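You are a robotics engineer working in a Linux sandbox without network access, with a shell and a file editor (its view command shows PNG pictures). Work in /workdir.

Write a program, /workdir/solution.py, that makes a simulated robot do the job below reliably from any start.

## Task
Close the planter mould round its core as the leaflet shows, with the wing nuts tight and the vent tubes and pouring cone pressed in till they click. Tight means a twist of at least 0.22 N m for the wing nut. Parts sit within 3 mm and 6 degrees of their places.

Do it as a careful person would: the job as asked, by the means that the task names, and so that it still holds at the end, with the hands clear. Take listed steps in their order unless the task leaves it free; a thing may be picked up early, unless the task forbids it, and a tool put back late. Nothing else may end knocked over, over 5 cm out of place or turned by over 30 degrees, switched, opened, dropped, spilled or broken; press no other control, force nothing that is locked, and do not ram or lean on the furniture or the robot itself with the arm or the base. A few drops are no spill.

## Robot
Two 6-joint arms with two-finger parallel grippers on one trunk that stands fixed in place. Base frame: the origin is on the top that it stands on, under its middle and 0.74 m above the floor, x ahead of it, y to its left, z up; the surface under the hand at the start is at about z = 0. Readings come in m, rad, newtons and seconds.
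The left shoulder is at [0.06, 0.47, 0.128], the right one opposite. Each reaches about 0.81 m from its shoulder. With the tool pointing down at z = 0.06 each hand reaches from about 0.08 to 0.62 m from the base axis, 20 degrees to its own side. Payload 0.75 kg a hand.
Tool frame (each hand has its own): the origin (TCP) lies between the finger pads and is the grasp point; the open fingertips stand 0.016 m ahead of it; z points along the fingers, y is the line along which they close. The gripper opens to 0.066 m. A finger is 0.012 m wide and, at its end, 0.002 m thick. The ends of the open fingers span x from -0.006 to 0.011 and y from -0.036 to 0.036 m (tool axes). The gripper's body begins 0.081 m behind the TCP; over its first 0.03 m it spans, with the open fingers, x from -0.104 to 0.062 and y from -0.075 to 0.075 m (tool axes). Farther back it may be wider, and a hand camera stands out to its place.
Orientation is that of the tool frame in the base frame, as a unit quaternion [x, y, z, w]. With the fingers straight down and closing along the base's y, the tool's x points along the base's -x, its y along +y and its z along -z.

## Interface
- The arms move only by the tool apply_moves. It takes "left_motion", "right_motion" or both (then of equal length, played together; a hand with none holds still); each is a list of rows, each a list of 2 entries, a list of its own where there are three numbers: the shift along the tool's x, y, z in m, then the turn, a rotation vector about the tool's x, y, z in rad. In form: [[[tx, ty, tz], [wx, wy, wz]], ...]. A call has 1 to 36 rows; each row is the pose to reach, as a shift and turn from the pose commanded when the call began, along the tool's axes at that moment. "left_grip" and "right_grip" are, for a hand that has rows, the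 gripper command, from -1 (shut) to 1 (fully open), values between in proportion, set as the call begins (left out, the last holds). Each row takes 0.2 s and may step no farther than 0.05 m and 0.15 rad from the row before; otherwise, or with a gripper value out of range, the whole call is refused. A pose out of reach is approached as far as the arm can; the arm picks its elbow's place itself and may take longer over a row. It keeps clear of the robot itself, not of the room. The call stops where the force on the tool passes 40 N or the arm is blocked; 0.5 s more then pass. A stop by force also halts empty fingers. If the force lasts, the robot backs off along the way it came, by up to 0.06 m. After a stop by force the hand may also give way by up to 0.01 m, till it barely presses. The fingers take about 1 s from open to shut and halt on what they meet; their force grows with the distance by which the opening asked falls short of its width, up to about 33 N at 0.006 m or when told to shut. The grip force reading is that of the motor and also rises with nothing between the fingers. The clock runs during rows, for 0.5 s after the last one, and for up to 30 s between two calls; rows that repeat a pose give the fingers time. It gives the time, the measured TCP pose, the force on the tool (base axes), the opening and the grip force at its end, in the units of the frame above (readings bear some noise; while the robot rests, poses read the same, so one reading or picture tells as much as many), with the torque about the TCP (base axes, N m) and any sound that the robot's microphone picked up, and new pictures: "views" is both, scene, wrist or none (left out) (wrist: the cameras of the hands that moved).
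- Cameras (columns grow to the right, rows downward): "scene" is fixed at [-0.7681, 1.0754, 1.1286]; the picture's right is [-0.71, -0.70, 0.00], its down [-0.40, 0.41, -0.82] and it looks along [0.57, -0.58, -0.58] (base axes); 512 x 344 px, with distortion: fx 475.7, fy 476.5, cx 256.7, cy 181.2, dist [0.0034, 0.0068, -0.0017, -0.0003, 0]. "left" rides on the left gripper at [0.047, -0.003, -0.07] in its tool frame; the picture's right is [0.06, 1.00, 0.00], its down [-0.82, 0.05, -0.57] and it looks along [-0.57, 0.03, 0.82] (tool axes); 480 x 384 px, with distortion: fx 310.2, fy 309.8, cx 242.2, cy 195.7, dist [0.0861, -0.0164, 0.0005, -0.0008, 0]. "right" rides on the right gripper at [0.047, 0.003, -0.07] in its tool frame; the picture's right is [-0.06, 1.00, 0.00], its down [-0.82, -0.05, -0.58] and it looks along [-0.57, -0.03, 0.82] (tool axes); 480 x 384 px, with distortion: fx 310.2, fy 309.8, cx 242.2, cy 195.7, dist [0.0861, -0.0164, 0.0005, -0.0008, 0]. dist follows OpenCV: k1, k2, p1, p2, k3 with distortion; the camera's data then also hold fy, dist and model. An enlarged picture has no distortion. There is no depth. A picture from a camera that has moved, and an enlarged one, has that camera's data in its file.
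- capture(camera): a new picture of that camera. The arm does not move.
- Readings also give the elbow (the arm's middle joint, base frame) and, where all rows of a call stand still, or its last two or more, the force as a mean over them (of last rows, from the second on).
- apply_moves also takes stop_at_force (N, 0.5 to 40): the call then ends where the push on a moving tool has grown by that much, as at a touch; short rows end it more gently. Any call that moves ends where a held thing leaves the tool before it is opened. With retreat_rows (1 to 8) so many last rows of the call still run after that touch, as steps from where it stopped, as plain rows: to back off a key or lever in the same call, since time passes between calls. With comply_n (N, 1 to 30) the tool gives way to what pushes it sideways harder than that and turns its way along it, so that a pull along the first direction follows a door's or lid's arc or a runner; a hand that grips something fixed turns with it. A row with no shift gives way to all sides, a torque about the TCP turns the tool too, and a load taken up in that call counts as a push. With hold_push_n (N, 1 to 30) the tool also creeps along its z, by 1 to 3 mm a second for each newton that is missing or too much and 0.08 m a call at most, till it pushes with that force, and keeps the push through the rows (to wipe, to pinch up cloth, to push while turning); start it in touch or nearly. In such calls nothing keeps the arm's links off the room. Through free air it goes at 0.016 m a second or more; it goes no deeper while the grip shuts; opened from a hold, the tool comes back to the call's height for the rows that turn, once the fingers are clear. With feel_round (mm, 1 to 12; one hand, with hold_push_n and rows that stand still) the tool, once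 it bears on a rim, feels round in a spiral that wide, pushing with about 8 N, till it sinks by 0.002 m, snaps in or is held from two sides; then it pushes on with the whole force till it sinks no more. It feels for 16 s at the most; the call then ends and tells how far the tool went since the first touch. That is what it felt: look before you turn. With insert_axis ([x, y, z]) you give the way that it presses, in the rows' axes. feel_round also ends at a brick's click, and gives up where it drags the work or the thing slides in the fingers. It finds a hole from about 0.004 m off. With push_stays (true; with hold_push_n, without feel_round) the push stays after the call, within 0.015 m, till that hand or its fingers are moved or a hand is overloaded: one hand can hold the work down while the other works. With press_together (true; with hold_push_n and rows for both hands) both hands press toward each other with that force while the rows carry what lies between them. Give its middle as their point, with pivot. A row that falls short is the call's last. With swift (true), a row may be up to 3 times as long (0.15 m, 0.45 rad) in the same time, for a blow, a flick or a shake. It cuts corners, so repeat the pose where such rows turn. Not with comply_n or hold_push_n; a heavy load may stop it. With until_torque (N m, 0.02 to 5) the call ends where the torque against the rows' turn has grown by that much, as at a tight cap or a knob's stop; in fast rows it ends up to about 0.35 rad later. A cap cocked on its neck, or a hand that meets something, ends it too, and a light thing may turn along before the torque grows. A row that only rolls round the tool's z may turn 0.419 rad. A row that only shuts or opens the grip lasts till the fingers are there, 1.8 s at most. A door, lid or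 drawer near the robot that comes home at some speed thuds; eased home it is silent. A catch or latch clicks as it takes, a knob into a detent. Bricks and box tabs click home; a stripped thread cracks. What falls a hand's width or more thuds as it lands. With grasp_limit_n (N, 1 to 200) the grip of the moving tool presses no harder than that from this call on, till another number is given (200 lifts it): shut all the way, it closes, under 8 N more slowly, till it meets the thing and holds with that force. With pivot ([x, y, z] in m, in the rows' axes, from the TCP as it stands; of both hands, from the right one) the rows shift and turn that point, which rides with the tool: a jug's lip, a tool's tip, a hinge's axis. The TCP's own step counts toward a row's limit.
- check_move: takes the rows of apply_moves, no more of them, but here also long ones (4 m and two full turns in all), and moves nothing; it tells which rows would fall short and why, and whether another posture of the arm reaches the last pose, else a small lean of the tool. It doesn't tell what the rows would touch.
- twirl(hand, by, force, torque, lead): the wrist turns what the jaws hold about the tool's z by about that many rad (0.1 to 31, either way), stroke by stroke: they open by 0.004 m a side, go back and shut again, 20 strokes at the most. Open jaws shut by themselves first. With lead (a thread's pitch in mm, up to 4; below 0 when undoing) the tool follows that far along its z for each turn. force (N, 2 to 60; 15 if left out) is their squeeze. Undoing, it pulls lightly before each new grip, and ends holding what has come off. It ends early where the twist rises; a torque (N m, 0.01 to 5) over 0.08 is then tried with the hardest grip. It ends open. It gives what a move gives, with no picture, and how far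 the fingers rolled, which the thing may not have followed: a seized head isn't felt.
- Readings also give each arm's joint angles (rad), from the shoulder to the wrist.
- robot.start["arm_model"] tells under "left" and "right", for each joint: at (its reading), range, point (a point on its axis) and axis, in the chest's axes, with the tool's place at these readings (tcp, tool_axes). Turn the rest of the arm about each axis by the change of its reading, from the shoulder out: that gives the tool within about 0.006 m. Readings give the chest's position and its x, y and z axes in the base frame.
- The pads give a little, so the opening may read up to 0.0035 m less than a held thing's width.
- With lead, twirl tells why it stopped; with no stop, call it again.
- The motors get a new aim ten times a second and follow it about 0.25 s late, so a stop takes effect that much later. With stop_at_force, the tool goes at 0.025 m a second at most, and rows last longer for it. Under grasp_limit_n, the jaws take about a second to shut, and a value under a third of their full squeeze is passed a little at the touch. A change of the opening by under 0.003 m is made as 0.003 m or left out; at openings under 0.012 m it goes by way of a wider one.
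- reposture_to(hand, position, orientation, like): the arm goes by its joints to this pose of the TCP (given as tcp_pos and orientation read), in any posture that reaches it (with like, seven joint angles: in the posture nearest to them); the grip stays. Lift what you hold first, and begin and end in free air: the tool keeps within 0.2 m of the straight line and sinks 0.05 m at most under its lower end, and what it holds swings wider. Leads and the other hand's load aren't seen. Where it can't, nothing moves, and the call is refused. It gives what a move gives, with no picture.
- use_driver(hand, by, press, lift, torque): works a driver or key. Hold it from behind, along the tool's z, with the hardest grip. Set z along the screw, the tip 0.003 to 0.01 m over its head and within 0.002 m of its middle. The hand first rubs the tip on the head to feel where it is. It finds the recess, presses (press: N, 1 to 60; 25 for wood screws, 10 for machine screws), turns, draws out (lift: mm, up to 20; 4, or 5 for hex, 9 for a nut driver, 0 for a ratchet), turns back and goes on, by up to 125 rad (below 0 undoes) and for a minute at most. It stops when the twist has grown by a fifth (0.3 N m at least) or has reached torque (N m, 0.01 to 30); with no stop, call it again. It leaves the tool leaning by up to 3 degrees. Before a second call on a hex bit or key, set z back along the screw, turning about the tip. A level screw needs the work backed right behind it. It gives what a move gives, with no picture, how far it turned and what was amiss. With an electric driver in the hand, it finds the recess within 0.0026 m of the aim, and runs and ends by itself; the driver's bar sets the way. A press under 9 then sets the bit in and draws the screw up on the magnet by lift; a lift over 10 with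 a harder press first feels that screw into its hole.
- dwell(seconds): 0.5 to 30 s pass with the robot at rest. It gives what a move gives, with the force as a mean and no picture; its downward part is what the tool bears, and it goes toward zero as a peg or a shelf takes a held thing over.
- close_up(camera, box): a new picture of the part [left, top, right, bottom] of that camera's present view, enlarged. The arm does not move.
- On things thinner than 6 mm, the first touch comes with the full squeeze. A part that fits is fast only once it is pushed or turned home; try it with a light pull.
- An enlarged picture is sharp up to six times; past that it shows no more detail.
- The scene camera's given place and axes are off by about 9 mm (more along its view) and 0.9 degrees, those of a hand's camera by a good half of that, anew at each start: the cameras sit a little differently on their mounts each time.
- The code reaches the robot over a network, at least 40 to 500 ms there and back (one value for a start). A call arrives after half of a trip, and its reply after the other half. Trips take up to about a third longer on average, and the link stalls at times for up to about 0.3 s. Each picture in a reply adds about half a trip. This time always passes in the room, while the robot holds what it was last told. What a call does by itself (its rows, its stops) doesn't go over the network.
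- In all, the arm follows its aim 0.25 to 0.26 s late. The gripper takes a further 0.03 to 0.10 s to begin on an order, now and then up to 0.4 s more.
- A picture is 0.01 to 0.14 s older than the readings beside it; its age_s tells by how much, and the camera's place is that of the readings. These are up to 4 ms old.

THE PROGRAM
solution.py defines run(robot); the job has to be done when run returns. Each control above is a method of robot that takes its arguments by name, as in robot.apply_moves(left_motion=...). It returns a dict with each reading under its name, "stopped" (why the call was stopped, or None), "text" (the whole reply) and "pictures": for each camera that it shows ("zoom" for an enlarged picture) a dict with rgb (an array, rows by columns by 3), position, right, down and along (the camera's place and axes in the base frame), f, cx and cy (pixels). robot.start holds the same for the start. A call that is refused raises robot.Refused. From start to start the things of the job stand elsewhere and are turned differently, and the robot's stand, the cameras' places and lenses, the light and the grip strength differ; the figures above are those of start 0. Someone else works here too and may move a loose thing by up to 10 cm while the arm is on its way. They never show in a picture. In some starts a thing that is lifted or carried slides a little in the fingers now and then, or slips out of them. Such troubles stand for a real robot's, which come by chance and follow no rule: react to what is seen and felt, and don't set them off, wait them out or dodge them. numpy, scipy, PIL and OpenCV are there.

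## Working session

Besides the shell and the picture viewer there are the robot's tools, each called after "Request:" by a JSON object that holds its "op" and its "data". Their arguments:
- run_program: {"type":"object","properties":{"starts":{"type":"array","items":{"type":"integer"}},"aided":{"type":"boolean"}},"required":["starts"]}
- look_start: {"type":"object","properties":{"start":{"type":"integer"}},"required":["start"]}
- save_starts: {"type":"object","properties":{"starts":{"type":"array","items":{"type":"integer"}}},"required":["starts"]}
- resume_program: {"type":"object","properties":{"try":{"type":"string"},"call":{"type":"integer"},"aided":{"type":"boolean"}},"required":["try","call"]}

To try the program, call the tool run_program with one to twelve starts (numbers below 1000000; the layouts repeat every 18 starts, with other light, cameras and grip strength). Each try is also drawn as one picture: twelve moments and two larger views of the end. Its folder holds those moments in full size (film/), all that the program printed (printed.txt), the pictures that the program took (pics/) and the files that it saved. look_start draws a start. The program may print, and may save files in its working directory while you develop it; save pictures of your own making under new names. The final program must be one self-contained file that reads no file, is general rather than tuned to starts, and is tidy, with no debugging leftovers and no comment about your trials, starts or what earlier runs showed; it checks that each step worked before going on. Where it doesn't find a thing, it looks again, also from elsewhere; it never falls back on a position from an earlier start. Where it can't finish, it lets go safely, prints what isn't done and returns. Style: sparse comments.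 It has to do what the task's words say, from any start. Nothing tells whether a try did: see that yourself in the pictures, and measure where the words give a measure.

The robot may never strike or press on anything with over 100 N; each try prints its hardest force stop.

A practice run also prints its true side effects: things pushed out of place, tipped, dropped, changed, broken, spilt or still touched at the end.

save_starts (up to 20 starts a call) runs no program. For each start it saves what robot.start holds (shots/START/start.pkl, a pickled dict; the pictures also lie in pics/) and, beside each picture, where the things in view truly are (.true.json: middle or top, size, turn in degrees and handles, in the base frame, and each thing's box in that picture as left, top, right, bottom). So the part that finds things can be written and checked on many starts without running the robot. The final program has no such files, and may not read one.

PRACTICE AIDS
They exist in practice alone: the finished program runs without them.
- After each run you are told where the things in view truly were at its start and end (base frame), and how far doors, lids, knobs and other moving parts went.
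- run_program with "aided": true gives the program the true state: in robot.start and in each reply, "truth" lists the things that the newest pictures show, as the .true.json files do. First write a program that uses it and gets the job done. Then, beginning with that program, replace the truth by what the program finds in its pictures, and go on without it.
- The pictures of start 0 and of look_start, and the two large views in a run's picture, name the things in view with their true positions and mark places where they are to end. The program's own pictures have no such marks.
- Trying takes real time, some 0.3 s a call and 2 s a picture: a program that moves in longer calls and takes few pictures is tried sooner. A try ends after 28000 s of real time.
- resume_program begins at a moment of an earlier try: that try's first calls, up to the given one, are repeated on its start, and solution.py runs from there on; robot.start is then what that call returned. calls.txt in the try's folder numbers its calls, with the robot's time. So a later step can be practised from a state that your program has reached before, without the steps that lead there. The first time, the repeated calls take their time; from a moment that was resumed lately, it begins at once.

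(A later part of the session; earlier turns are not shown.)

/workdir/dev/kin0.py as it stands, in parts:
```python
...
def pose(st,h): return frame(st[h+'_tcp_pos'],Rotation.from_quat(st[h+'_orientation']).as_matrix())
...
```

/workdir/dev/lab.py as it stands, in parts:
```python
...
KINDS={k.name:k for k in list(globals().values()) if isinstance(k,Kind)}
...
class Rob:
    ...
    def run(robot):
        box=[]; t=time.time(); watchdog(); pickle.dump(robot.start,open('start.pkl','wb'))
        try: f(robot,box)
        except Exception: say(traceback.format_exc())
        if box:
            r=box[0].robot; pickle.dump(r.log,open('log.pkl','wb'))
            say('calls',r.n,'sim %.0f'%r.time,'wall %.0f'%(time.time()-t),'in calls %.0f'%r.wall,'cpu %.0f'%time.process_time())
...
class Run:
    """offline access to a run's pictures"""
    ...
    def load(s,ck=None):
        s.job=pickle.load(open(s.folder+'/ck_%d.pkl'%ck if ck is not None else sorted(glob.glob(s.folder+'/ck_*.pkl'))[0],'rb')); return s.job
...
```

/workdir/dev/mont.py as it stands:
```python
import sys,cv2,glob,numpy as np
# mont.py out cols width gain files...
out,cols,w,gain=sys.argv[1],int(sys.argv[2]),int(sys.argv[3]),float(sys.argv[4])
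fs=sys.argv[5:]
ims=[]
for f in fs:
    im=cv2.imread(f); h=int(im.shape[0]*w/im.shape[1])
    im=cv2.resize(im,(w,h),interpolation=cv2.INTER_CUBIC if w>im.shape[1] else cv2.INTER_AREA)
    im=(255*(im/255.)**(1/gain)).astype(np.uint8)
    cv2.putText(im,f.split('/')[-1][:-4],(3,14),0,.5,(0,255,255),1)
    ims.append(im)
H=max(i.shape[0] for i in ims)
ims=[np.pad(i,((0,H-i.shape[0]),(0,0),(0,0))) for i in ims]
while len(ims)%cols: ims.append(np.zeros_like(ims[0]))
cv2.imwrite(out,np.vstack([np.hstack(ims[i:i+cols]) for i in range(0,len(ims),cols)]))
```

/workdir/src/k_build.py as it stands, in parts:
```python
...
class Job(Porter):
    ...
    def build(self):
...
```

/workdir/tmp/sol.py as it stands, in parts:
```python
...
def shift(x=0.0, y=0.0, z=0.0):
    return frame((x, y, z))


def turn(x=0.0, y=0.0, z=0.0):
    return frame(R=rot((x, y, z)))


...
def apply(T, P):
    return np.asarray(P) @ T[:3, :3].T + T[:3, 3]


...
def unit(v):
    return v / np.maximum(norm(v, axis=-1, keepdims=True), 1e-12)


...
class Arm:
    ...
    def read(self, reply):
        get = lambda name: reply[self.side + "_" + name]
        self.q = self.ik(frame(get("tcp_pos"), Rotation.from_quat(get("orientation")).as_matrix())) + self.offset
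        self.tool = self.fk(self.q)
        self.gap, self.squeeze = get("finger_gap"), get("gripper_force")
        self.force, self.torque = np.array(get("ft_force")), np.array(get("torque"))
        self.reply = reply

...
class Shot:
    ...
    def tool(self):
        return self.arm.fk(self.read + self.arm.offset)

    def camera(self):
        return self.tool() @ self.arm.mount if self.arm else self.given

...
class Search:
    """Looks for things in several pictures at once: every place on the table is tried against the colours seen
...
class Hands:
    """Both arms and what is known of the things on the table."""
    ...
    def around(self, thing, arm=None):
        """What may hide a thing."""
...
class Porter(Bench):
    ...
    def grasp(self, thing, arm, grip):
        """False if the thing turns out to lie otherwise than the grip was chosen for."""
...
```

View /workdir/tmp/m.jpg

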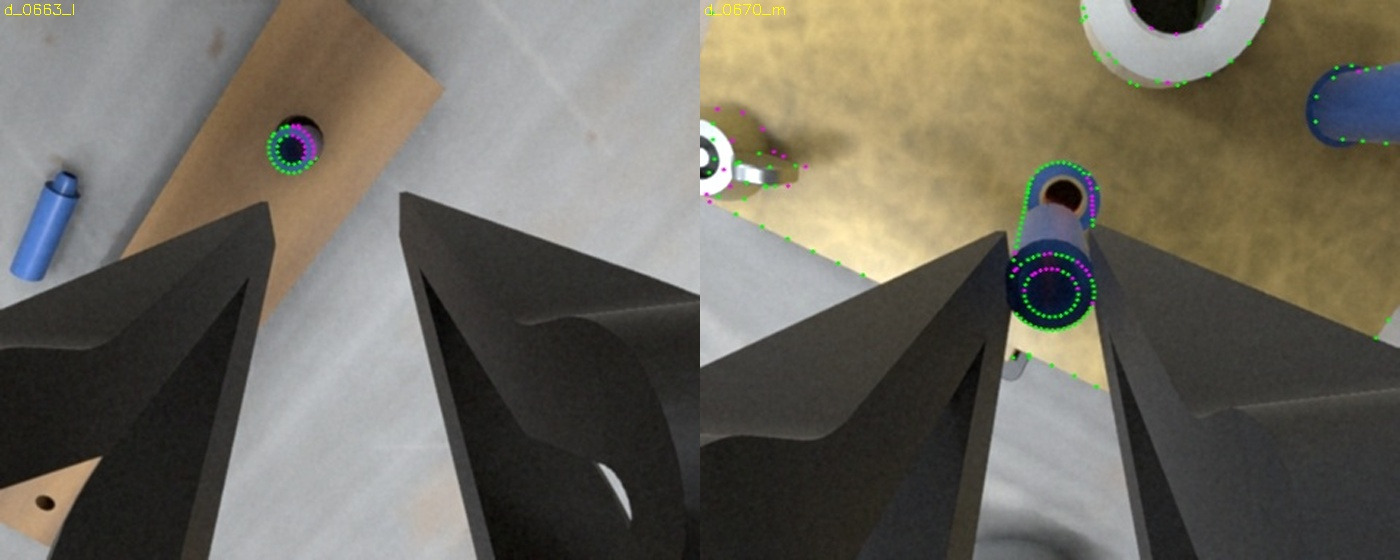

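```bash
cd /workdir; awk '/== step 17 vent/{f=1} f' runs/044_start30/o.txt | grep -v -E "stroke|twist" | cut -c1-250 | head -90; cat > dev/t_pl.py <<'E'
from lab import *
import sys
r=Run(sys.argv[1]); last=None
for n in sorted(r.by):
    for t in r.by[n][2].get('truth',[]):
        if t['name']=='mould plate':
            k=(t['centre'],t['yaw'])
            if k!=last: print(n,k)
            last=k
E
cd dev; timeout 100 python t_pl.py 044_start30
```

```text
== step 17 vent tube call 777 t=1558
  plans [inf] [71]
  relay (np.float64(4.9), 'right', array([214.5, -70. ,   6.4,  69.3, -69.3, -69.3]))
  take vent tube right [ 0.225 -0.376 0.006] 0.0 [-0. -1. -0.] 0.3
  locate ['0.83/87', '0.83/89', '0.85/87'] [-4.4 -2.1 -0.8 -0.6 0.1 0.1]
  at [ 0.4 0.4 1.2 0. 0.1 -0.5]
  gap 0.0115 32.4
  held 0.68/143 [-0.4 -0.3 -1.3 0.1 -0.1 -0.6] 0.70/142 [-0.2 -0.2 -1.9 0.2 0.4 -0.7]
  plans [0.5] [134]
  take vent tube left [ 0.19 -0.07 0.006] 0.0 [-0. -0.87 -0.5 ] 0
  locate ['0.72/66', '0.71/64', '0.71/65'] [ 1. 5.2 -0.4 -4.2 0.5 0.1]
  at [-1.3 0.6 -0.1 0. 0.2 -0.1]
  gap 0.0115 31.7
  held 0.54/101 [-1. 0.5 -1.1 -0.2 0.5 0.1] 0.51/111 [ 0.4 0.5 -1.2 -1.3 -12. -0.8]
  mould 0.60/175 [ 0.6 0.2 -0.3 -0.1 0. 0.1]
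  off [ 0. -0.9 -9.5] [ 0.2 -0.2 0.3]
  held 0.49/98 [-1. 0.5 -1.1 -0.2 0.5 0.2] 0.46/102 [-0.7 0.4 0.9 -0.9 -9.6 -0.7]
  mould 0.58/165 [ 0.5 0.2 0. -0.1 -0.1 0.1]
  off [ 0.6 -0. 2.2] [ 0.5 -0.3 -0. ]
  height [-0.1 -0. 3.8] [-3.5 5.9 10.8]
   [807 apply_moves] stopped in row 2 (left hand): it sank and bears again, or is held from two sides; the commanded pose is now the measured one the left tool went since the first touch: [-0.0014, 0.002, -0.0051] | stopped in row 2 (left hand): it s
  height [-1.5 2.1 -8.8] [1. 0. 0.7]
  held 0.47/97 [-0.6 0.5 -1.2 0. -0.6 0.4] 0.46/72 [ 0.2 0.4 0. -0.9 -12.2 0.3]
  mould 0.62/182 [ 0.2 0. 0.1 -0.1 0. 0. ]
  seen in [-0.5 0. -8.1]
  gone 8.2 True
  held 0.42/97 [-0.4 0.5 -1.8 -0.4 -2. -0.1] 0.47/72 [ 0. 0.4 0.4 -0.7 -12. 0.2]
  mould 0.61/182 [ 0.2 0. 0.1 -0.1 0. 0. ]
  seen in [-1.1 1.3 -7.9]
  height [-1.6 2.7 0.5] [1. 0. 0.7]
  mould 0.57/131 [-0.5 0.2 0.6 -0.1 -0.2 -0.1]
  examine 0.65/97 [-0.1 0.5 2.6 0.3 -0.2 -0.1] 0.65/97 [-0.1 0.5 2.6 0.3 -0.2 -0.1] 0.50/84 [-3.5 4.6 -3.3 8.6 6.5 6.2]
   [818 apply_moves]  heard: snap
  pressed 16 [221.3 166.8 158.6] [ 0.6 0.9 20.2] 0.0115
  mould 0.53/130 [-1.1 0.4 0.6 -0.2 -0.1 0. ]
  examine 0.67/100 [ 0.1 0.5 0.8 0.2 -0.2 -0.2] 0.67/100 [ 0.1 0.5 0.8 0.2 -0.2 -0.2] 0.67/100 [ 0.1 0.7 1.3 0.3 -0.4 -2.5]
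== step 18 pouring cone call 821 t=1638
  plans [2.2] [67]
  take pouring cone right [ 0.067 -0.28 0.028] 1.0 [-0.32 -0.38 -0.87] 0.8
  locate ['0.85/120', '0.85/120', '0.85/120'] [-3.9 -2.1 1. 0. 0. 0. ]
  at [ 0.6 0. -0.2 -0.2 0. -0.2]
  gap 0.047 31.4
  held 0.63/220 [-0.9 -0.4 0.8 0. 0.1 -0.2] 0.64/220 [-1.4 -0.7 1. -1.8 2.3 -1.7]
  mould 0.58/271 [-0.4 0.3 1.3 0.2 0.1 -0.4]
  off [-0.8 0.7 -5.5] [ 0.4 0. -0.6]
  held 0.70/220 [-0.5 -0.3 0.2 0.2 -0.2 0. ] 0.69/220 [-0.6 -0.2 0.3 0.6 0.2 -0.2]
  mould 0.58/270 [-1.1 -0.7 0.2 0.1 0.3 -0.3]
  off [ 0.2 -1.1 -3.4] [-0. -0.5 -0. ]
  height [0.1 0.1 1.9] [ 7.1 20.7 4.5]
   [842 apply_moves]  the right tool went since the first touch: [0.0001, -0.0001, -0.0034]
  height [ -1.5 0.7 -21.2] [-1.8 7.3 13.1]
  held 0.68/220 [ 0.6 -0.3 -1.8 0.2 0.1 0. ] 0.69/220 [ 1.8 -0.3 -2.3 0.4 -4.4 0.1]
  mould 0.60/219 [-0.9 0.5 -0.1 0.1 0.3 0.1]
  seen in [ -2.8 -3.8 -17.8]
  gone 20.4 False
  pressed 16 [246.4 126.9 177.2] [-1.2 5.7 17.7] 0.0486
   [845 apply_moves]  heard: snap
  pressed 20 [246.1 127.5 176.1] [-1.6 6.3 22.6] 0.0486
  height [-0.9 0.1 -1.2] [-1.6 6.3 22.6]
   [847 apply_moves]  heard: pop
  mould 0.05/185 [-0.5 -0.1 0.2 0. 0. -0.3]
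  mould 0.09/185 [-4. -7.9 2.3 -0.1 0.3 -1.3]
  TROUBLE the mould was not where it had been
    truth [('nt tube', [0.203, 0.084, 0.135], 12)]
== step 18 pouring cone call 849 t=1696
  found mould 0.6000296487182315 [-15.1 -12.5 -0.3 -0.1 -0.1 5.4]
  mould 0.50/240 [-0.1 -0.4 -0.1 -0.5 -0.1 0.4]
  examine 0.71/220 [-0.2 -0.1 0.7 -0.3 0.2 0.2] 0.71/220 [-0.2 -0.1 0.7 -0.3 0.2 0.2] 0.70/220 [-0.3 0.1 0.8 -0.2 0.3 -2.3]
LEFT []
calls 858 sim 1728 wall 2046 in calls 1911 cpu 86
8 ([0.237, 0.136, 0.063], -52.0)
848 ([0.232, 0.116, 0.063], -46.0)
```

```bash
cd /workdir; for d in runs/043_* runs/044_*; do echo $d $(grep -o "heard: [a-z, ]*" $d/o.txt | sort | uniq -c | tr '\n' ' '); done; cat > dev/t_calls.py <<'E'
from lab import *
import sys
r=Run(sys.argv[1]); side=sys.argv[4]; arm=[a for a in r.job.arms if a.side==side][0]
for n in range(int(sys.argv[2]),int(sys.argv[3])):
    if n not in r.by: continue
    nm,a,o=r.by[n]
    if side+'_tcp_pos' in o:
        arm.read(o); m=a.get(side+'_motion',[])
        print(n,nm,np.round(arm.q,2),np.round(arm.tool[:3,3]*1e3,1),np.round(arm.tool[:3,2],2),np.round(arm.tool[:3,1],2),o[side+'_ft_force'],o[side+'_finger_gap'],len(m),m and np.round(np.array(m[-1][0])*1e3,1),{k:v for k,v in a.items() if 'motion' not in k and k not in('position','orientation','like','hand','insert_axis')},o.get('heard') or '')
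    else: print(n,nm)
E
cd dev; timeout 100 python t_calls.py 044_start30 838 852 right; cd ..;  python dev/mont.py tmp/m.jpg 2 700 1.0 runs/044_start30/d_084*.jpg runs/044_start30/d_085*_x.jpg
```

```text
runs/043_start21
runs/043_start22
runs/043_start23 3 heard: snap 2 heard: snap
runs/043_start26 1 heard: pop 5 heard: snap
runs/043_start27
runs/043_start31
runs/043_start33 4 heard: snap 1 heard: snap
runs/043_start34 1 heard: pop 5 heard: snap
runs/044_start18 1 heard: pop 5 heard: snap
runs/044_start20 4 heard: snap 1 heard: snap
runs/044_start24 4 heard: snap 1 heard: snap
runs/044_start25
runs/044_start28 1 heard: pop, pop 4 heard: snap 1 heard: snap
runs/044_start30 1 heard: pop 5 heard: snap
runs/044_start31 1 heard: pop 5 heard: snap
runs/044_start32 2 heard: snap
runs/044_start35 3 heard: snap 2 heard: snap
runs/044_start39 1 heard: pop 5 heard: snap
runs/044_start40 4 heard: snap
runs/044_start45 1 heard: snap
838 apply_moves [1.21 0.67 0.75 0.18 1.22 2.79] [249.6 127.5 197.6] [ 0.01  0.51 -0.86] [ 1.   -0.03 -0.01] [-3.7, -11.9, -3.7] 0.0506 3 [ 4.6  3.1 -5.3] {} 
839 apply_moves [1.21 0.68 0.73 0.18 1.24 2.8 ] [248.2 126.  201.8] [ 0.    0.5  -0.87] [ 1.   -0.03 -0.01] [0.2, -0.9, -2.9] 0.0506 3 [  4.1  -2.5 -14.8] {} 
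840 apply_moves [1.21 0.67 0.74 0.19 1.22 2.79] [248.7 127.3 203. ] [ 0.01  0.51 -0.86] [ 1.   -0.03 -0.01] [6.0, 20.2, 5.2] 0.0506 3 [-0.3  0.1  1.2] {} 
841 apply_moves [1.21 0.66 0.78 0.17 1.19 2.79] [248.1 127.  193.6] [ 0.02  0.51 -0.86] [ 1.   -0.03  0.  ] [7.1, 20.7, 4.5] 0.0506 4 [-3.8 -2.8  7.8] {} 
842 apply_moves [1.21 0.6  0.98 0.23 1.   2.7 ] [246.5 127.6 177.4] [ 0.01  0.57 -0.82] [1.   0.   0.01] [-1.8, 7.3, 13.1] 0.0486 2 [0. 0. 0.] {'hold_push_n': 8, 'feel_round': 3} 
843 close_up
844 apply_moves [1.21 0.58 1.02 0.23 0.96 2.7 ] [246.4 126.9 177.2] [ 0.02  0.58 -0.81] [ 1.   -0.01  0.02] [-1.2, 5.7, 17.7] 0.0486 5 [0. 0. 0.] {'hold_push_n': 16} 
845 apply_moves [1.21 0.57 1.04 0.24 0.93 2.7 ] [246.1 127.5 176.1] [ 0.02  0.6  -0.8 ] [ 1.   -0.02  0.01] [-1.6, 6.3, 22.6] 0.0486 5 [0. 0. 0.] {'hold_push_n': 20} snap
846 apply_moves [1.19 0.58 1.06 0.24 0.93 2.71] [254.4 123.5 161.5] [ 0.03  0.58 -0.82] [ 1.   -0.03  0.01] [-2.8, 0.7, 11.8] 0.0659 2 [0. 0. 0.] {'right_grip': 1.0} 
847 apply_moves [1.17 0.5  1.15 0.22 1.01 2.7 ] [256.4  86.9 165.7] [ 0.01  0.5  -0.87] [ 1.   -0.03 -0.01] [1.6, 17.3, 3.2] 0.0659 5 [-14.3  10.  -49.9] {} pop
848 close_up
849 apply_moves [1.12 0.44 1.16 0.21 1.11 2.69] [269.8  56.  190.3] [ 0.01  0.46 -0.89] [ 1.   -0.05 -0.01] [3.5, 7.5, -0.4] 0.0659 5 [ -8.2   1.5 -37.8] {} 
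850 reposture_to [1.12 0.41 1.17 0.24 1.11 2.69] [264.   54.7 202.8] [-0.    0.49 -0.87] [ 1.   -0.05 -0.03] [6.2, 12.0, 1.6] 0.0659 0 [] {} 
851 apply_moves [-0.24 -0.5   1.91 -0.01  1.49  0.01] [ 303.3 -530.9  274.4] [ 0.23 -0.06 -0.97] [ 0.25  0.97 -0.  ] [5.1, -0.5, 4.7] 0.0659 21 [-489.2   29.4 -331.6] {} 
```

View /workdir/tmp/m.jpg

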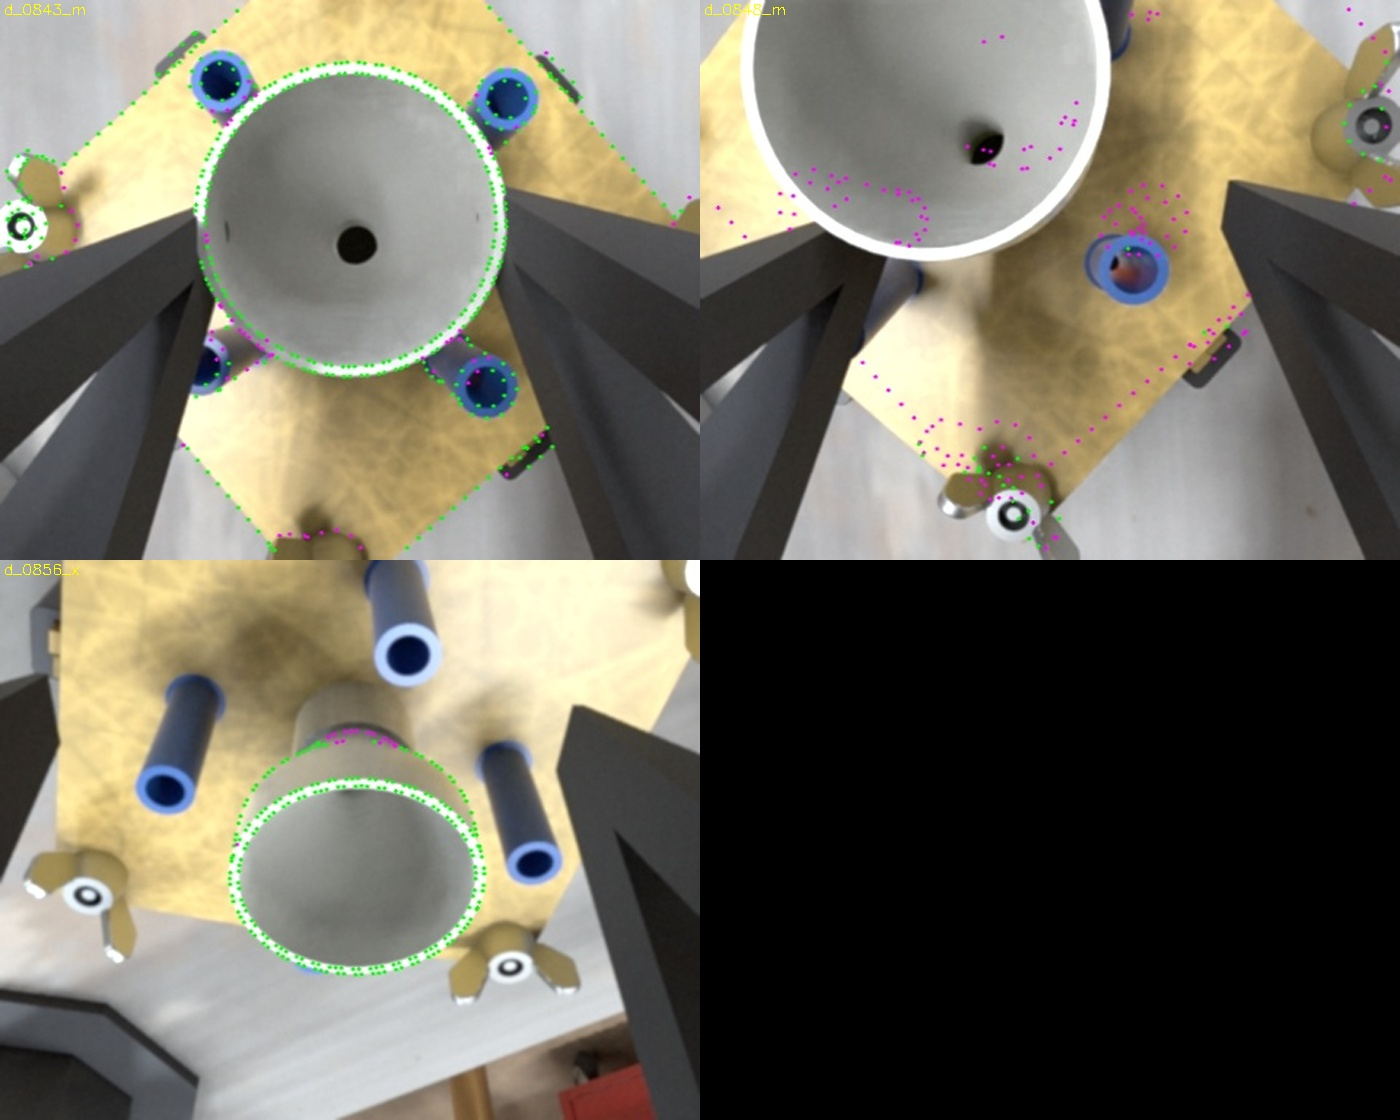

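```bash
cd /workdir; for d in 043_start26 043_start34 044_start18 044_start28 044_start31 044_start39; do echo "### $d"; grep -E "^== step 1[3-9]|heard" runs/$d/o.txt | cut -c1-60 | tr '\n' ';'; echo; grep -B6 -A4 "heard: pop" runs/$d/o.txt | cut -c1-180; done
```

```text
### 043_start26
== step 13 wing nut call 504 t=1214;== step 14 vent tube call 578 t=1404;   [605 apply_moves]  heard: snap;== step 15 vent tube call 608 t=1474;   [655 apply_moves]  heard: snap;== step 16 vent tube call 658 t=1575;   [705 apply_moves]  heard: snap;== step 17 vent tube call 708 t=1688;   [748 apply_moves]  heard: snap;== step 18 pouring cone call 751 t=1786;   [771 apply_moves]  heard: snap;   [773 apply_moves]  heard: pop;
  height [-0.8 -0.4 2.2] [10.2 17.6 5. ]
   [769 apply_moves]  the right tool went since the first touch: [-0.0001, 0.0003, -0.0009]
  height [ -0.3 -0.3 -18.3] [-0.5 1.3 15.4]
  pressed 16 [309.4 1.9 179.7] [-0.4 1.5 20.2] 0.0507
   [771 apply_moves]  heard: snap
  pressed 20 [309.4 1.5 179. ] [-1.3 -0.8 24.4] 0.0507
   [773 apply_moves]  heard: pop
  mould 0.53/191 [-0.5 0.4 -0.3 0.1 0.1 0.1]
  examine 0.77/220 [0. 0. 0.7 0.1 0.1 0. ] 0.77/220 [0. 0. 0.7 0.1 0.1 0. ] 0.78/220 [0. 0. 0.7 0.1 0.1 0.2]
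LEFT []
calls 777 sim 1850 wall 2155 in calls 2050 cpu 81
### 043_start34
== step 13 wing nut call 523 t=1091;== step 14 vent tube call 600 t=1280;   [763 apply_moves]  heard: snap;== step 15 vent tube call 766 t=1674;   [808 apply_moves]  heard: snap;== step 16 vent tube call 811 t=1757;   [846 apply_moves]  heard: snap;== step 17 vent tube call 849 t=1842;   [885 apply_moves]  heard: snap;== step 18 pouring cone call 888 t=1933;   [915 apply_moves]  heard: snap;   [917 apply_moves]  heard: pop;
   [913 apply_moves]  the right tool went since the first touch: [0.0003, 0.0002, -0.0013]
  height [ -0.4 0.3 -18.2] [-0.8 -3.7 15.4]
  pressed 16 [226.9 83.9 181. ] [-0.2 -1.2 20.4] 0.0484
   [915 apply_moves]  heard: snap
  pressed 20 [226.5 83.6 179.8] [-0.4 -4.5 24.2] 0.0484
   [916 apply_moves]  right hand out of reach, approached as far as the arm can: row 1 (row 1: the arm can't take that pose from this posture; short by 0.0 m and 0.052 rad)
   [917 apply_moves]  heard: pop
  mould 0.46/228 [ 0.3 0.3 1.1 0.1 -0.1 -0.1]
  examine 0.73/220 [0.2 0.3 0.8 0.5 0. 0.5] 0.73/220 [0.2 0.3 0.8 0.5 0. 0.5] 0.75/220 [ 0.4 0.3 0.8 0.5 -0.1 2.8]
LEFT []
calls 921 sim 2004 wall 2587 in calls 2469 cpu 96
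### 044_start18
== step 13 wing nut call 549 t=1130;== step 14 vent tube call 628 t=1322;== step 14 vent tube call 661 t=1389;   [699 apply_moves]  heard: snap;== step 15 vent tube call 702 t=1441;   [746 apply_moves]  heard: snap;== step 16 vent tube call 749 t=1532;   [800 apply_moves]  heard: snap;== step 17 vent tube call 803 t=1631;   [857 apply_moves]  heard: snap;== step 18 pouring cone call 860 t=1739;   [882 apply_moves]  heard: snap;   [884 apply_moves]  heard: pop;
  seen in [ 1. -0.8 -17. ]
  gone 17.8 True
  pressed 16 [185.8 86.5 179.9] [-5.9 -4.8 19.8] 0.0494
   [882 apply_moves]  heard: snap
  pressed 20 [185.1 85.8 179.1] [-5. -2.6 25.2] 0.0494
  height [1.6 0.8 0.8] [-5. -2.6 25.2]
   [884 apply_moves]  heard: pop
  mould 0.53/160 [ 0.6 0.3 0.7 -0.1 0.1 0.2]
  examine 0.88/150 [ 0. 0.1 0.8 -0.1 0.6 0.3] 0.88/150 [ 0. 0.1 0.8 -0.1 0.6 0.3] 0.88/150 [ 0.1 0.1 0.9 -0.1 0.6 0.4]
LEFT []
calls 887 sim 1796 wall 2078 in calls 1938 cpu 79
### 044_start28
== step 13 wing nut call 493 t=964;== step 14 vent tube call 565 t=1141;   [602 apply_moves]  heard: snap;== step 15 vent tube call 605 t=1214;== step 15 vent tube call 621 t=1250;== step 15 vent tube call 661 t=1342;   [673 apply_moves] stopped in row 2 (left hand): it sank a;== step 16 vent tube call 677 t=1365;   [732 apply_moves]  heard: snap;== step 17 vent tube call 735 t=1471;   [784 apply_moves]  heard: snap;== step 18 pouring cone call 787 t=1563;   [819 apply_moves]  heard: pop, pop;   [829 apply_moves]  heard: snap;
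  seen in [ 2.5 0.2 -16.9]
  gone 17.0 False
  pressed 16 [296. 89.5 178.9] [ 0.2 2. 14.3] 0.05
  pressed 20 [296.7 89.7 178.6] [-1.8 -2.2 19.3] 0.05
  pressed 24 [298. 89.5 177.9] [-2.6 -1.8 25.5] 0.0492
  height [ 3.5 1.1 -1.3] [-2.6 -1.8 25.5]
   [819 apply_moves]  heard: pop, pop
  mould 0.61/155 [-2. -1.6 0.4 0.2 0.2 0.9]
  examine 0.89/220 [ 0. 0. 2.3 -0.2 0.3 0.1] 0.89/220 [ 0. 0. 2.3 -0.2 0.3 0.1] 0.89/220 [ 0.1 0. 2.3 -0.3 0.2 2.1]
  pressed 20 [298.5 88.9 169.1] [ 3. -3.3 15.5] 0.0144
   [829 apply_moves]  heard: snap
### 044_start31
== step 13 wing nut call 492 t=1039;== step 14 vent tube call 557 t=1208;   [592 apply_moves]  heard: snap;== step 15 vent tube call 595 t=1295;   [628 apply_moves]  heard: snap;== step 16 vent tube call 631 t=1370;   [673 apply_moves]  heard: snap;== step 17 vent tube call 676 t=1467;   [718 apply_moves]  heard: snap;== step 18 pouring cone call 721 t=1560;   [748 apply_moves]  heard: snap;   [750 apply_moves]  heard: pop;
  seen in [ -1.3 -3.2 -17.4]
  gone 18.5 False
  pressed 16 [375.3 22.3 177.3] [-0.2 -0.4 21.3] 0.0508
   [748 apply_moves]  heard: snap
  pressed 20 [375.2 21.9 176.8] [-1.5 -2.5 23.8] 0.0508
  height [ 0.8 0.1 -0.9] [-1.5 -2.5 23.8]
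   [750 apply_moves]  heard: pop
  mould 0.53/190 [-0.6 -0.3 -0.5 0.3 -0.2 0. ]
  examine 0.73/220 [-0.3 -0.8 1. -1. 0.5 0.4] 0.73/220 [-0.3 -0.8 1. -1. 0.5 0.4] 0.75/220 [-0.8 -1.6 1.1 -1.8 1. -1.8]
LEFT []
calls 755 sim 1631 wall 1979 in calls 1852 cpu 70
### 044_start39
== step 13 wing nut call 615 t=1224;== step 14 vent tube call 718 t=1460;   [754 apply_moves]  heard: snap;== step 15 vent tube call 757 t=1526;   [791 apply_moves]  heard: snap;== step 16 vent tube call 794 t=1602;   [839 apply_moves]  heard: snap;== step 17 vent tube call 842 t=1687;   [889 apply_moves]  heard: snap;== step 18 pouring cone call 892 t=1775;   [917 apply_moves]  heard: snap;   [919 apply_moves]  heard: pop;
  gone 18.5 True
  pressed 16 [287.7 10.6 177. ] [ 0.2 3.9 18.3] 0.0495
   [917 apply_moves]  heard: snap
  pressed 20 [287.8 10.7 175.9] [ 1.4 3.4 22.6] 0.0495
  height [ 0.3 -2.3 -1.3] [ 1.4 3.4 22.6]
   [918 apply_moves]  right hand out of reach, approached as far as the arm can: row 1 (row 1: the arm can't take that pose from this posture; short by 0.0 m and 0.07 rad)
   [919 apply_moves]  heard: pop
  mould 0.49/236 [-0.1 -0.1 -0.2 0.1 0. -0.1]
  examine 0.77/220 [ 0.1 0.2 0.7 0.2 0.4 -0.2] 0.77/220 [ 0.1 0.2 0.7 0.2 0.4 -0.2] 0.77/220 [ 0.2 0.2 0.7 0.1 0.3 -0.4]
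LEFT []
calls 923 sim 1839 wall 2038 in calls 1894 cpu 89
```

```bash
cd /workdir; rm -rf src_044; cp -r src src_044; cat dev/eng.py; cat > dev/t_collect.py <<'E'
"""replays runs and stores the inputs of locate / in_hand for tubes, cones and nuts"""
from lab import *
import sys, copy, lab
class Again:
    class Refused(Exception): pass
    def __init__(s,run,n,start): s.run=run; s.n=n; s.start=start; s.truth=[]; s.time=0
    def __getattr__(s,name):
        def f(**k):
            s.n+=1
            if s.n not in s.run.by: raise EOFError
            nm,args,out=s.run.by[s.n]; assert nm==name,(s.n,nm,name)
            out=dict(out,pictures={})
            for cam in out['cams']: out['pictures'][cam]=dict(out['cams'][cam],rgb=cv2.imread(s.run.pics[s.n])[:,:,::-1].copy())
            return out
        return f
lab.say=lambda *a:None
os.makedirs('/workdir/tmp/col',exist_ok=True)
for name in sys.argv[1:]:
    r=Run(name)
    if not os.path.exists(r.folder+'/ck_10.pkl'): continue
    job=r.load(10); job.robot=Again(r,**job.robot)
    for a in job.arms: a.robot=job.robot
    data=[]
    def hook(self,what,*a):
        if what=='locate':
            thing,fits,best,shot=a; data.append(dict(what=what,n=self.robot.n,kind=thing.kind,guess=thing.pose.copy(),pose=best.pose,support=best.support,around=[T for m,T in self.around(thing)],kinds=[[k for k in KINDS.values() if k.mesh is m][0] for m,T in self.around(thing)]))
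        if what=='held':
            arm,firm,slid,shot=a; thing=arm.held
            data.append(dict(what=what,n=self.robot.n,kind=thing.kind,grasp=arm.grasp.copy(),point=arm.grip.point,firm=firm.support,slid=slid.support,pose=firm.pose,slid_pose=slid.pose,around=[T for m,T in self.around(thing)],kinds=[[k for k in KINDS.values() if k.mesh is m][0] for m,T in self.around(thing)]))
    Hands.note=hook
    try: job.build()
    except (EOFError,Trouble,AssertionError) as e: print(name,repr(e))
    print(name,job.robot.n,max(r.by),len(data),flush=True); pickle.dump(data,open('/workdir/tmp/col/%s.pkl'%name,'wb'))
E
cd dev; (OMP_NUM_THREADS=1 timeout 550 python t_collect.py 044_start{18,20,24,25,28,30} > ../tmp/c1.txt 2>&1 &) ; OMP_NUM_THREADS=1 timeout 550 python t_collect.py 044_start{32,31,35,39,40,45}; sleep 5; cat ../tmp/c1.txt
```

```text
import glob, pickle, os, sys
for _f in sorted(glob.glob('/workdir/src/[a-y]_*.py')):
    exec(compile(open(_f).read(), _f, 'exec'), globals())
np.set_printoptions(precision=4, suppress=True, linewidth=200)

def load(run):
    return pickle.load(open(glob.glob('/workdir/runs/%03d_*/log.pkl'%run)[0],'rb'))
def campose(pic):
    R=np.c_[pic['right'],pic['down'],pic['along']]
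    u,_,vt=np.linalg.svd(R)
    return frame(pic['position'],u@vt)
def zooms(log):
    """list of dict(tag, cam, pic, state)"""
    out=[]; st={}; tag=None
    for n,k,o in log:
        if n=='note': tag=k['tag']; continue
        st={**st,**{a:b for a,b in o.items() if a!='pictures'}}
        if n=='close_up': out.append(dict(tag=tag,cam=k['camera'],pic=o['pictures']['zoom'],state=st,box=k['box']))
    return out
def gain_of(rgb):
    a=rgb.reshape(-1,3).astype(float); m=a.max(1); s=(m-a.min(1))/(m+1)
    g=a[(s<0.25)&(m>50)]
    g=np.median(g,0)
    return 0.4/g
def draw(view, edges, scale=1, bright=1.5):
    im=(np.clip(view.rgb*bright,0,1)**0.85*255).astype(np.uint8)[:,:,::-1].copy()
    im=cv2.resize(im,None,fx=scale,fy=scale,interpolation=cv2.INTER_CUBIC)
    for e in edges:
        sure=getattr(e,'sure',np.ones(len(e.uv)))
        for p,s in zip(getattr(e,'now',e.uv),sure):
            q=np.round(((p+0.5)*scale-0.5)*16).astype(int)
            cv2.circle(im,(int(q[0]),int(q[1])),12 if scale<2 else 16,(0,255,0) if s>0.5 else (255,0,255),-1,cv2.LINE_AA,4)
    return im
def montage(ims,cols,path,labels=None):
    H=max(i.shape[0] for i in ims); W=max(i.shape[1] for i in ims)
    ims=[np.pad(i,((0,H-i.shape[0]),(0,W-i.shape[1]),(0,0))) for i in ims]
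    for k,i in enumerate(ims): cv2.putText(i,str(labels[k] if labels else k),(3,14),0,.5,(0,255,255),1)
    while len(ims)%cols: ims.append(np.zeros_like(ims[0]))
    cv2.imwrite(path,np.vstack([np.hstack(ims[i:i+cols]) for i in range(0,len(ims),cols)]))

def shapefit(build, par, free, views, Ts, sched=(12,8,5,3,2,1.5,1.2), prior=None, count=500, verbose=True, others=None, fix=None):
    """bundle: per-view pose + shared shape parameters"""
    par=dict(par); Ts=[T.copy() for T in Ts]; p0=dict(par); T0=[T.copy() for T in Ts]
    nf=len(free); N=nf+6*len(views)
    for sigma in sched:
        m=build(**par)
        dV=[]
        for k in free:
            q=dict(par); q[k]+=0.01; dV.append((build(**q).V-m.V)/0.01)
        es=[Edges(v,m,T,Stage([(m,T)]+(others(i) if others else [])),max(4,2.5*sigma),count) for i,(v,T) in enumerate(zip(views,Ts))]
        dp=np.zeros(nf)
        for it in range(4):
            H=np.zeros((N,N)); g=np.zeros(N)
            for i,(e,T) in enumerate(zip(es,Ts)):
                if not len(e.P): continue
                a,b=m.E[e.edge,0],m.E[e.edge,1]
                D=np.array([d[a]+e.t[:,None]*(d[b]-d[a]) for d in dV]).reshape(nf,len(a),3)
                Pm=e.P+np.tensordot(dp,D,1)
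                P=apply(T,Pm); d,sure=e.match(P,sigma); e.sure=sure; e.now=e.view.project(P); e.res=d
                n=np.c_[e.normal,-(e.normal*P[:,:2]).sum(1)/P[:,2]]*(e.view.f/P[:,2:]); n=n@T[:3,:3]
                J=np.c_[(D*n).sum(2).T,n,np.cross(Pm,n)]
                w=sure*e.weight/(1+sigma**2)
                idx=np.r_[np.arange(nf),nf+6*i+np.arange(6)]
                H[np.ix_(idx,idx)]+=J.T@(J*w[:,None]); g[idx]+=J.T@(d*w)
            for i in range(len(views)):
                s=np.array(prior if prior is not None else [.01]*3+[.05]*3); idx=nf+6*i+np.arange(6)
                H[idx,idx]+=1/s**2; g[idx]-=untwist(inv(T0[i])@Ts[i])/s**2
            for j,k in enumerate(free):
                H[j,j]+=1/1.0**2; g[j]-=(par[k]+dp[j]-p0[k])/1.0**2
            x=np.linalg.solve(H,g)
            dp+=x[:nf]
            for i in range(len(views)): Ts[i]=Ts[i]@twist(x[nf+6*i:nf+6*i+6])
        for j,k in enumerate(free): par[k]+=dp[j]
    C=np.sqrt(np.diag(inv(H)))
    if verbose:
        print({k:'%.2f+-%.2f'%(par[k],C[j]) for j,k in enumerate(free)})
        print('quality',np.round([e.quality() for e in es],2),'rms',np.round([np.sqrt((e.res**2@e.sure)/e.sure.sum()) for e in es],2))
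    return par,Ts,es
044_start32 EOFError()
044_start32 1482 1481 47
044_start31 751 755 41
044_start35 738 741 45
044_start39 920 923 54
044_start40 Trouble('a pouring cone went missing')
044_start40 893 894 52
044_start45 Trouble('the vent tube sits too crookedly in the fingers')
044_start45 674 690 26
044_start18 885 887 52
044_start20 890 892 62
044_start24 808 811 50
044_start25 EOFError()
044_start25 553 552 26
044_start28 832 835 47
044_start30 856 858 58
```

```bash
cd /workdir; cat > dev/t_flip.py <<'E'
from lab import *
import sys
FLIP=shift(z=.049)@turn(x=np.pi)
for f in sorted(glob.glob('/workdir/tmp/col/*.pkl')):
    name=os.path.basename(f)[:-4]; r=Run(name,10); held=False
    for d in pickle.load(open(f,'rb')):
        if d['kind'] is not TUBE: continue
        shot=r.shot(d['n']); around=[(k.mesh,T) for k,T in zip(d['kinds'],d['around'])]
        if d['what']=='locate':
            held=False
            if d['support']<.4: continue
            out=[]
            for P in [d['pose']]+[d['pose']@shift(z=s)@FLIP for s in (0,.007,-.007)]:
                a=Search.fit(TUBE,P,shot,around,3*MM,120); a=Search.fit(TUBE,a.pose,shot,around,1.5*MM,240); out.append('%.2f/%d'%(a.support,a.seen))
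            view=unit(apply(d['pose'],TUBE.centre)-shot.camera()[:3,3])@d['pose'][:3,2]
            print(name[-2:],d['n'],'L %.2f'%view,*out,'<<<' if max(out[1:])>out[0] else '')
        elif not held:
            held=True; tool=shot.tool(); out=['%.2f'%d['firm']]
            for s in (0,.007,-.007):
                a=Fit(TUBE.mesh,tool@d['grasp']@shift(z=s)@FLIP,[shot],tool,(2,.6,2,1,1.5,1),2*MM,around); out.append('%.2f'%a.support)
            print('            H',*out,'<<<' if max(out[1:])>out[0] else '')
E
cd dev; timeout 500 python t_flip.py
```

```text
18 633 L -0.60 0.85/72 0.57/80 0.67/83 0.55/81 
            H 0.64 0.41 0.51 0.30 
18 707 L -0.80 0.87/64 0.67/81 0.67/79 0.52/74 
            H 0.59 0.35 0.40 0.21 
18 753 L -0.42 0.84/75 0.56/82 0.63/85 0.53/83 
            H 0.74 0.44 0.53 0.31 
18 768 L -0.79 0.82/69 0.69/82 0.69/82 0.52/79 
            H 0.47 0.29 0.34 0.14 
18 808 L -0.06 0.87/72 0.62/74 0.65/77 0.47/73 
            H 0.04 0.02 0.04 0.01 
18 826 L -0.80 0.83/66 0.66/80 0.64/81 0.53/76 
            H 0.67 0.44 0.50 0.28 
20 608 L -0.76 0.82/72 0.66/88 0.65/89 0.50/84 
            H 0.56 0.38 0.42 0.24 
20 641 L 0.55 0.81/89 0.55/78 0.66/76 0.51/80 
20 644 L -0.37 0.84/78 0.54/86 0.66/88 0.51/85 
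            H 0.73 0.38 0.47 0.23 
20 660 L -0.78 0.84/71 0.66/85 0.67/86 0.60/83 
            H 0.45 0.28 0.34 0.13 
20 696 L -0.35 0.89/81 0.58/86 0.67/91 0.54/87 
            H 0.70 0.38 0.48 0.22 
20 711 L -0.77 0.84/71 0.66/87 0.67/89 0.57/85 
            H 0.50 0.33 0.40 0.14 
20 761 L 0.52 0.87/90 0.60/81 0.71/78 0.60/81 
            H 0.11 0.05 0.16 0.05 <<<
20 777 L -0.60 0.82/77 0.61/86 0.67/89 0.57/86 
20 780 L -0.05 0.85/75 0.57/75 0.58/75 0.40/74 
            H 0.87 0.58 0.82 0.52 
20 793 L -0.77 0.80/72 0.61/88 0.61/89 0.52/85 
            H 0.67 0.36 0.48 0.18 
24 614 L 0.80 0.83/76 0.82/62 0.84/61 0.48/67 <<<
24 616 L -0.62 0.78/74 0.62/82 0.62/86 0.48/80 
            H 0.43 0.36 0.36 0.29 
24 651 L -0.39 0.86/76 0.56/82 0.66/84 0.42/81 
            H 0.62 0.35 0.44 0.35 
24 664 L -0.62 0.84/81 0.51/92 0.66/97 0.53/93 
            H 0.63 0.29 0.46 0.31 
24 696 L -0.41 0.84/77 0.57/85 0.67/87 0.40/81 
            H 0.75 0.41 0.55 0.32 
24 711 L -0.78 0.83/64 0.56/80 0.57/80 0.45/74 
            H 0.56 0.25 0.45 0.25 
24 735 L 0.77 0.84/80 0.68/65 0.80/64 0.63/69 
            H 0.66 0.51 0.59 0.27 
24 749 L -0.77 0.87/78 0.69/95 0.69/94 0.51/91 
            H 0.40 0.26 0.20 0.14 
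28 570 L -0.36 0.84/79 0.57/86 0.64/89 0.40/86 
            H 0.57 0.29 0.48 0.16 
28 609 L 0.36 0.85/86 0.61/81 0.71/77 0.61/81 
28 611 L -0.02 0.91/73 0.65/71 0.67/72 0.63/72 
28 636 L -0.60 0.82/80 0.56/90 0.65/95 0.54/90 
            H 0.71 0.35 0.52 0.23 
28 681 L 0.01 0.88/76 0.63/74 0.67/74 0.45/75 
            H 0.93 0.62 0.80 0.46 
28 698 L -0.60 0.86/82 0.57/94 0.66/98 0.57/91 
            H 0.68 0.39 0.51 0.26 
28 739 L -0.55 0.76/63 0.56/72 0.60/77 0.42/67 
            H 0.19 0.15 0.08 0.13 
28 754 L -0.69 0.85/77 0.60/94 0.57/94 0.53/87 
28 757 L -0.77 0.84/68 0.64/82 0.64/83 0.50/78 
            H 0.64 0.38 0.44 0.22 
30 621 L -0.58 0.83/77 0.55/85 0.63/90 0.54/84 
            H 0.65 0.41 0.48 0.21 
30 662 L -0.76 0.83/74 0.64/88 0.67/89 0.59/87 
30 664 L -0.57 0.80/82 0.53/93 0.60/96 0.42/90 
            H 0.65 0.35 0.47 0.25 
30 706 L -0.35 0.86/83 0.55/89 0.66/91 0.37/87 
            H 0.70 0.32 0.51 0.25 
30 719 L -0.79 0.76/65 0.54/79 0.55/79 0.55/79 
            H 0.46 0.34 0.38 0.21 
30 781 L -0.34 0.87/87 0.57/93 0.65/97 0.36/91 
            H 0.68 0.36 0.50 0.28 
30 794 L -0.81 0.73/64 0.53/77 0.53/80 0.30/76 
            H 0.54 0.30 0.41 0.21 
31 563 L -0.57 0.88/80 0.58/91 0.68/93 0.58/88 
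            H 0.61 0.30 0.49 0.20 
31 599 L -0.33 0.87/81 0.55/87 0.67/91 0.46/88 
            H 0.45 0.17 0.21 0.06 
31 634 L 0.04 0.81/77 0.55/78 0.55/77 0.38/77 
            H 0.90 0.57 0.75 0.45 
31 648 L -0.58 0.79/75 0.59/87 0.63/88 0.60/85 
            H 0.72 0.38 0.52 0.27 
31 680 L -0.50 0.63/79 0.51/90 0.55/82 0.40/97 
            H 0.74 0.28 0.61 0.20 
31 693 L -0.79 0.79/68 0.59/82 0.59/82 0.49/77 
            H 0.62 0.36 0.45 0.31 
32 1340 L -0.63 0.86/73 0.61/84 0.66/88 0.59/84 
            H 0.60 0.41 0.51 0.27 
32 1370 L -0.80 0.86/65 0.61/80 0.62/79 0.51/75 
            H 0.58 0.39 0.37 0.22 
32 1400 L -0.87 0.82/61 0.79/81 0.80/80 0.81/81 
            H 0.57 0.58 0.65 0.18 <<<
35 562 L -0.54 0.78/80 0.53/89 0.61/94 0.49/89 
            H 0.47 0.29 0.43 0.22 
35 597 L -0.75 0.85/75 0.67/93 0.67/93 0.54/85 
            H 0.52 0.24 0.42 0.20 
35 632 L -0.34 0.82/84 0.55/91 0.63/94 0.39/88 
            H 0.71 0.45 0.52 0.36 
35 645 L -0.80 0.87/61 0.65/77 0.70/78 0.52/72 
            H 0.41 0.29 0.34 0.07 
35 663 L -0.09 0.85/71 0.60/70 0.66/71 0.42/77 
35 665 L -0.03 0.90/68 0.63/70 0.68/70 0.61/70 
            H 0.92 0.62 0.87 0.55 
35 682 L -0.79 0.86/65 0.73/81 0.73/82 0.67/76 
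            H 0.63 0.45 0.49 0.27 
39 723 L -0.59 0.81/74 0.54/82 0.61/83 0.49/82 
            H 0.51 0.29 0.42 0.26 
39 760 L -0.76 0.85/69 0.59/82 0.59/84 0.52/77 
            H 0.71 0.43 0.50 0.25 
39 798 L -0.24 0.80/87 0.52/91 0.68/80 0.34/90 
39 800 L -0.36 0.83/77 0.53/82 0.64/85 0.34/79 
            H 0.75 0.31 0.53 0.26 
39 814 L -0.59 0.79/71 0.56/79 0.62/82 0.52/79 
            H 0.66 0.35 0.50 0.28 
39 846 L -0.19 0.85/85 0.56/90 0.59/87 0.38/87 
            H 0.02 0.01 0.02 0.01 
39 858 L -0.79 0.81/64 0.59/80 0.57/80 0.59/80 
            H 0.47 0.30 0.33 0.15 
40 575 L 0.58 0.88/85 0.63/78 0.63/74 0.48/78 
40 578 L -0.57 0.84/77 0.57/85 0.64/90 0.42/81 
            H 0.59 0.32 0.46 0.26 
40 612 L 0.20 0.88/80 0.71/65 0.71/86 0.61/63 
            H 0.78 0.42 0.56 0.56 
40 636 L -0.93 0.82/55 0.65/80 0.64/80 0.59/80 
            H 0.41 0.26 0.27 0.22 
40 669 L 0.51 0.89/84 0.62/78 0.65/76 0.60/79 
            H 0.16 0.07 0.22 0.06 <<<
40 684 L -0.47 0.90/77 0.61/84 0.69/89 0.47/83 
40 686 L -0.59 0.91/74 0.63/83 0.71/88 0.60/83 
            H 0.60 0.38 0.46 0.28 
40 722 L -0.03 0.78/75 0.53/75 0.58/75 0.35/75 
            H 0.92 0.62 0.81 0.49 
40 735 L -0.76 0.87/71 0.70/87 0.71/87 0.67/84 
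            H 0.63 0.39 0.44 0.20 
45 618 L -0.57 0.87/77 0.61/87 0.65/91 0.54/86 
            H 0.59 0.38 0.38 0.22 
45 663 L -0.99 0.55/34 0.51/59 0.54/59 0.45/54 
            H 0.34 0.27 0.27 0.22 
```

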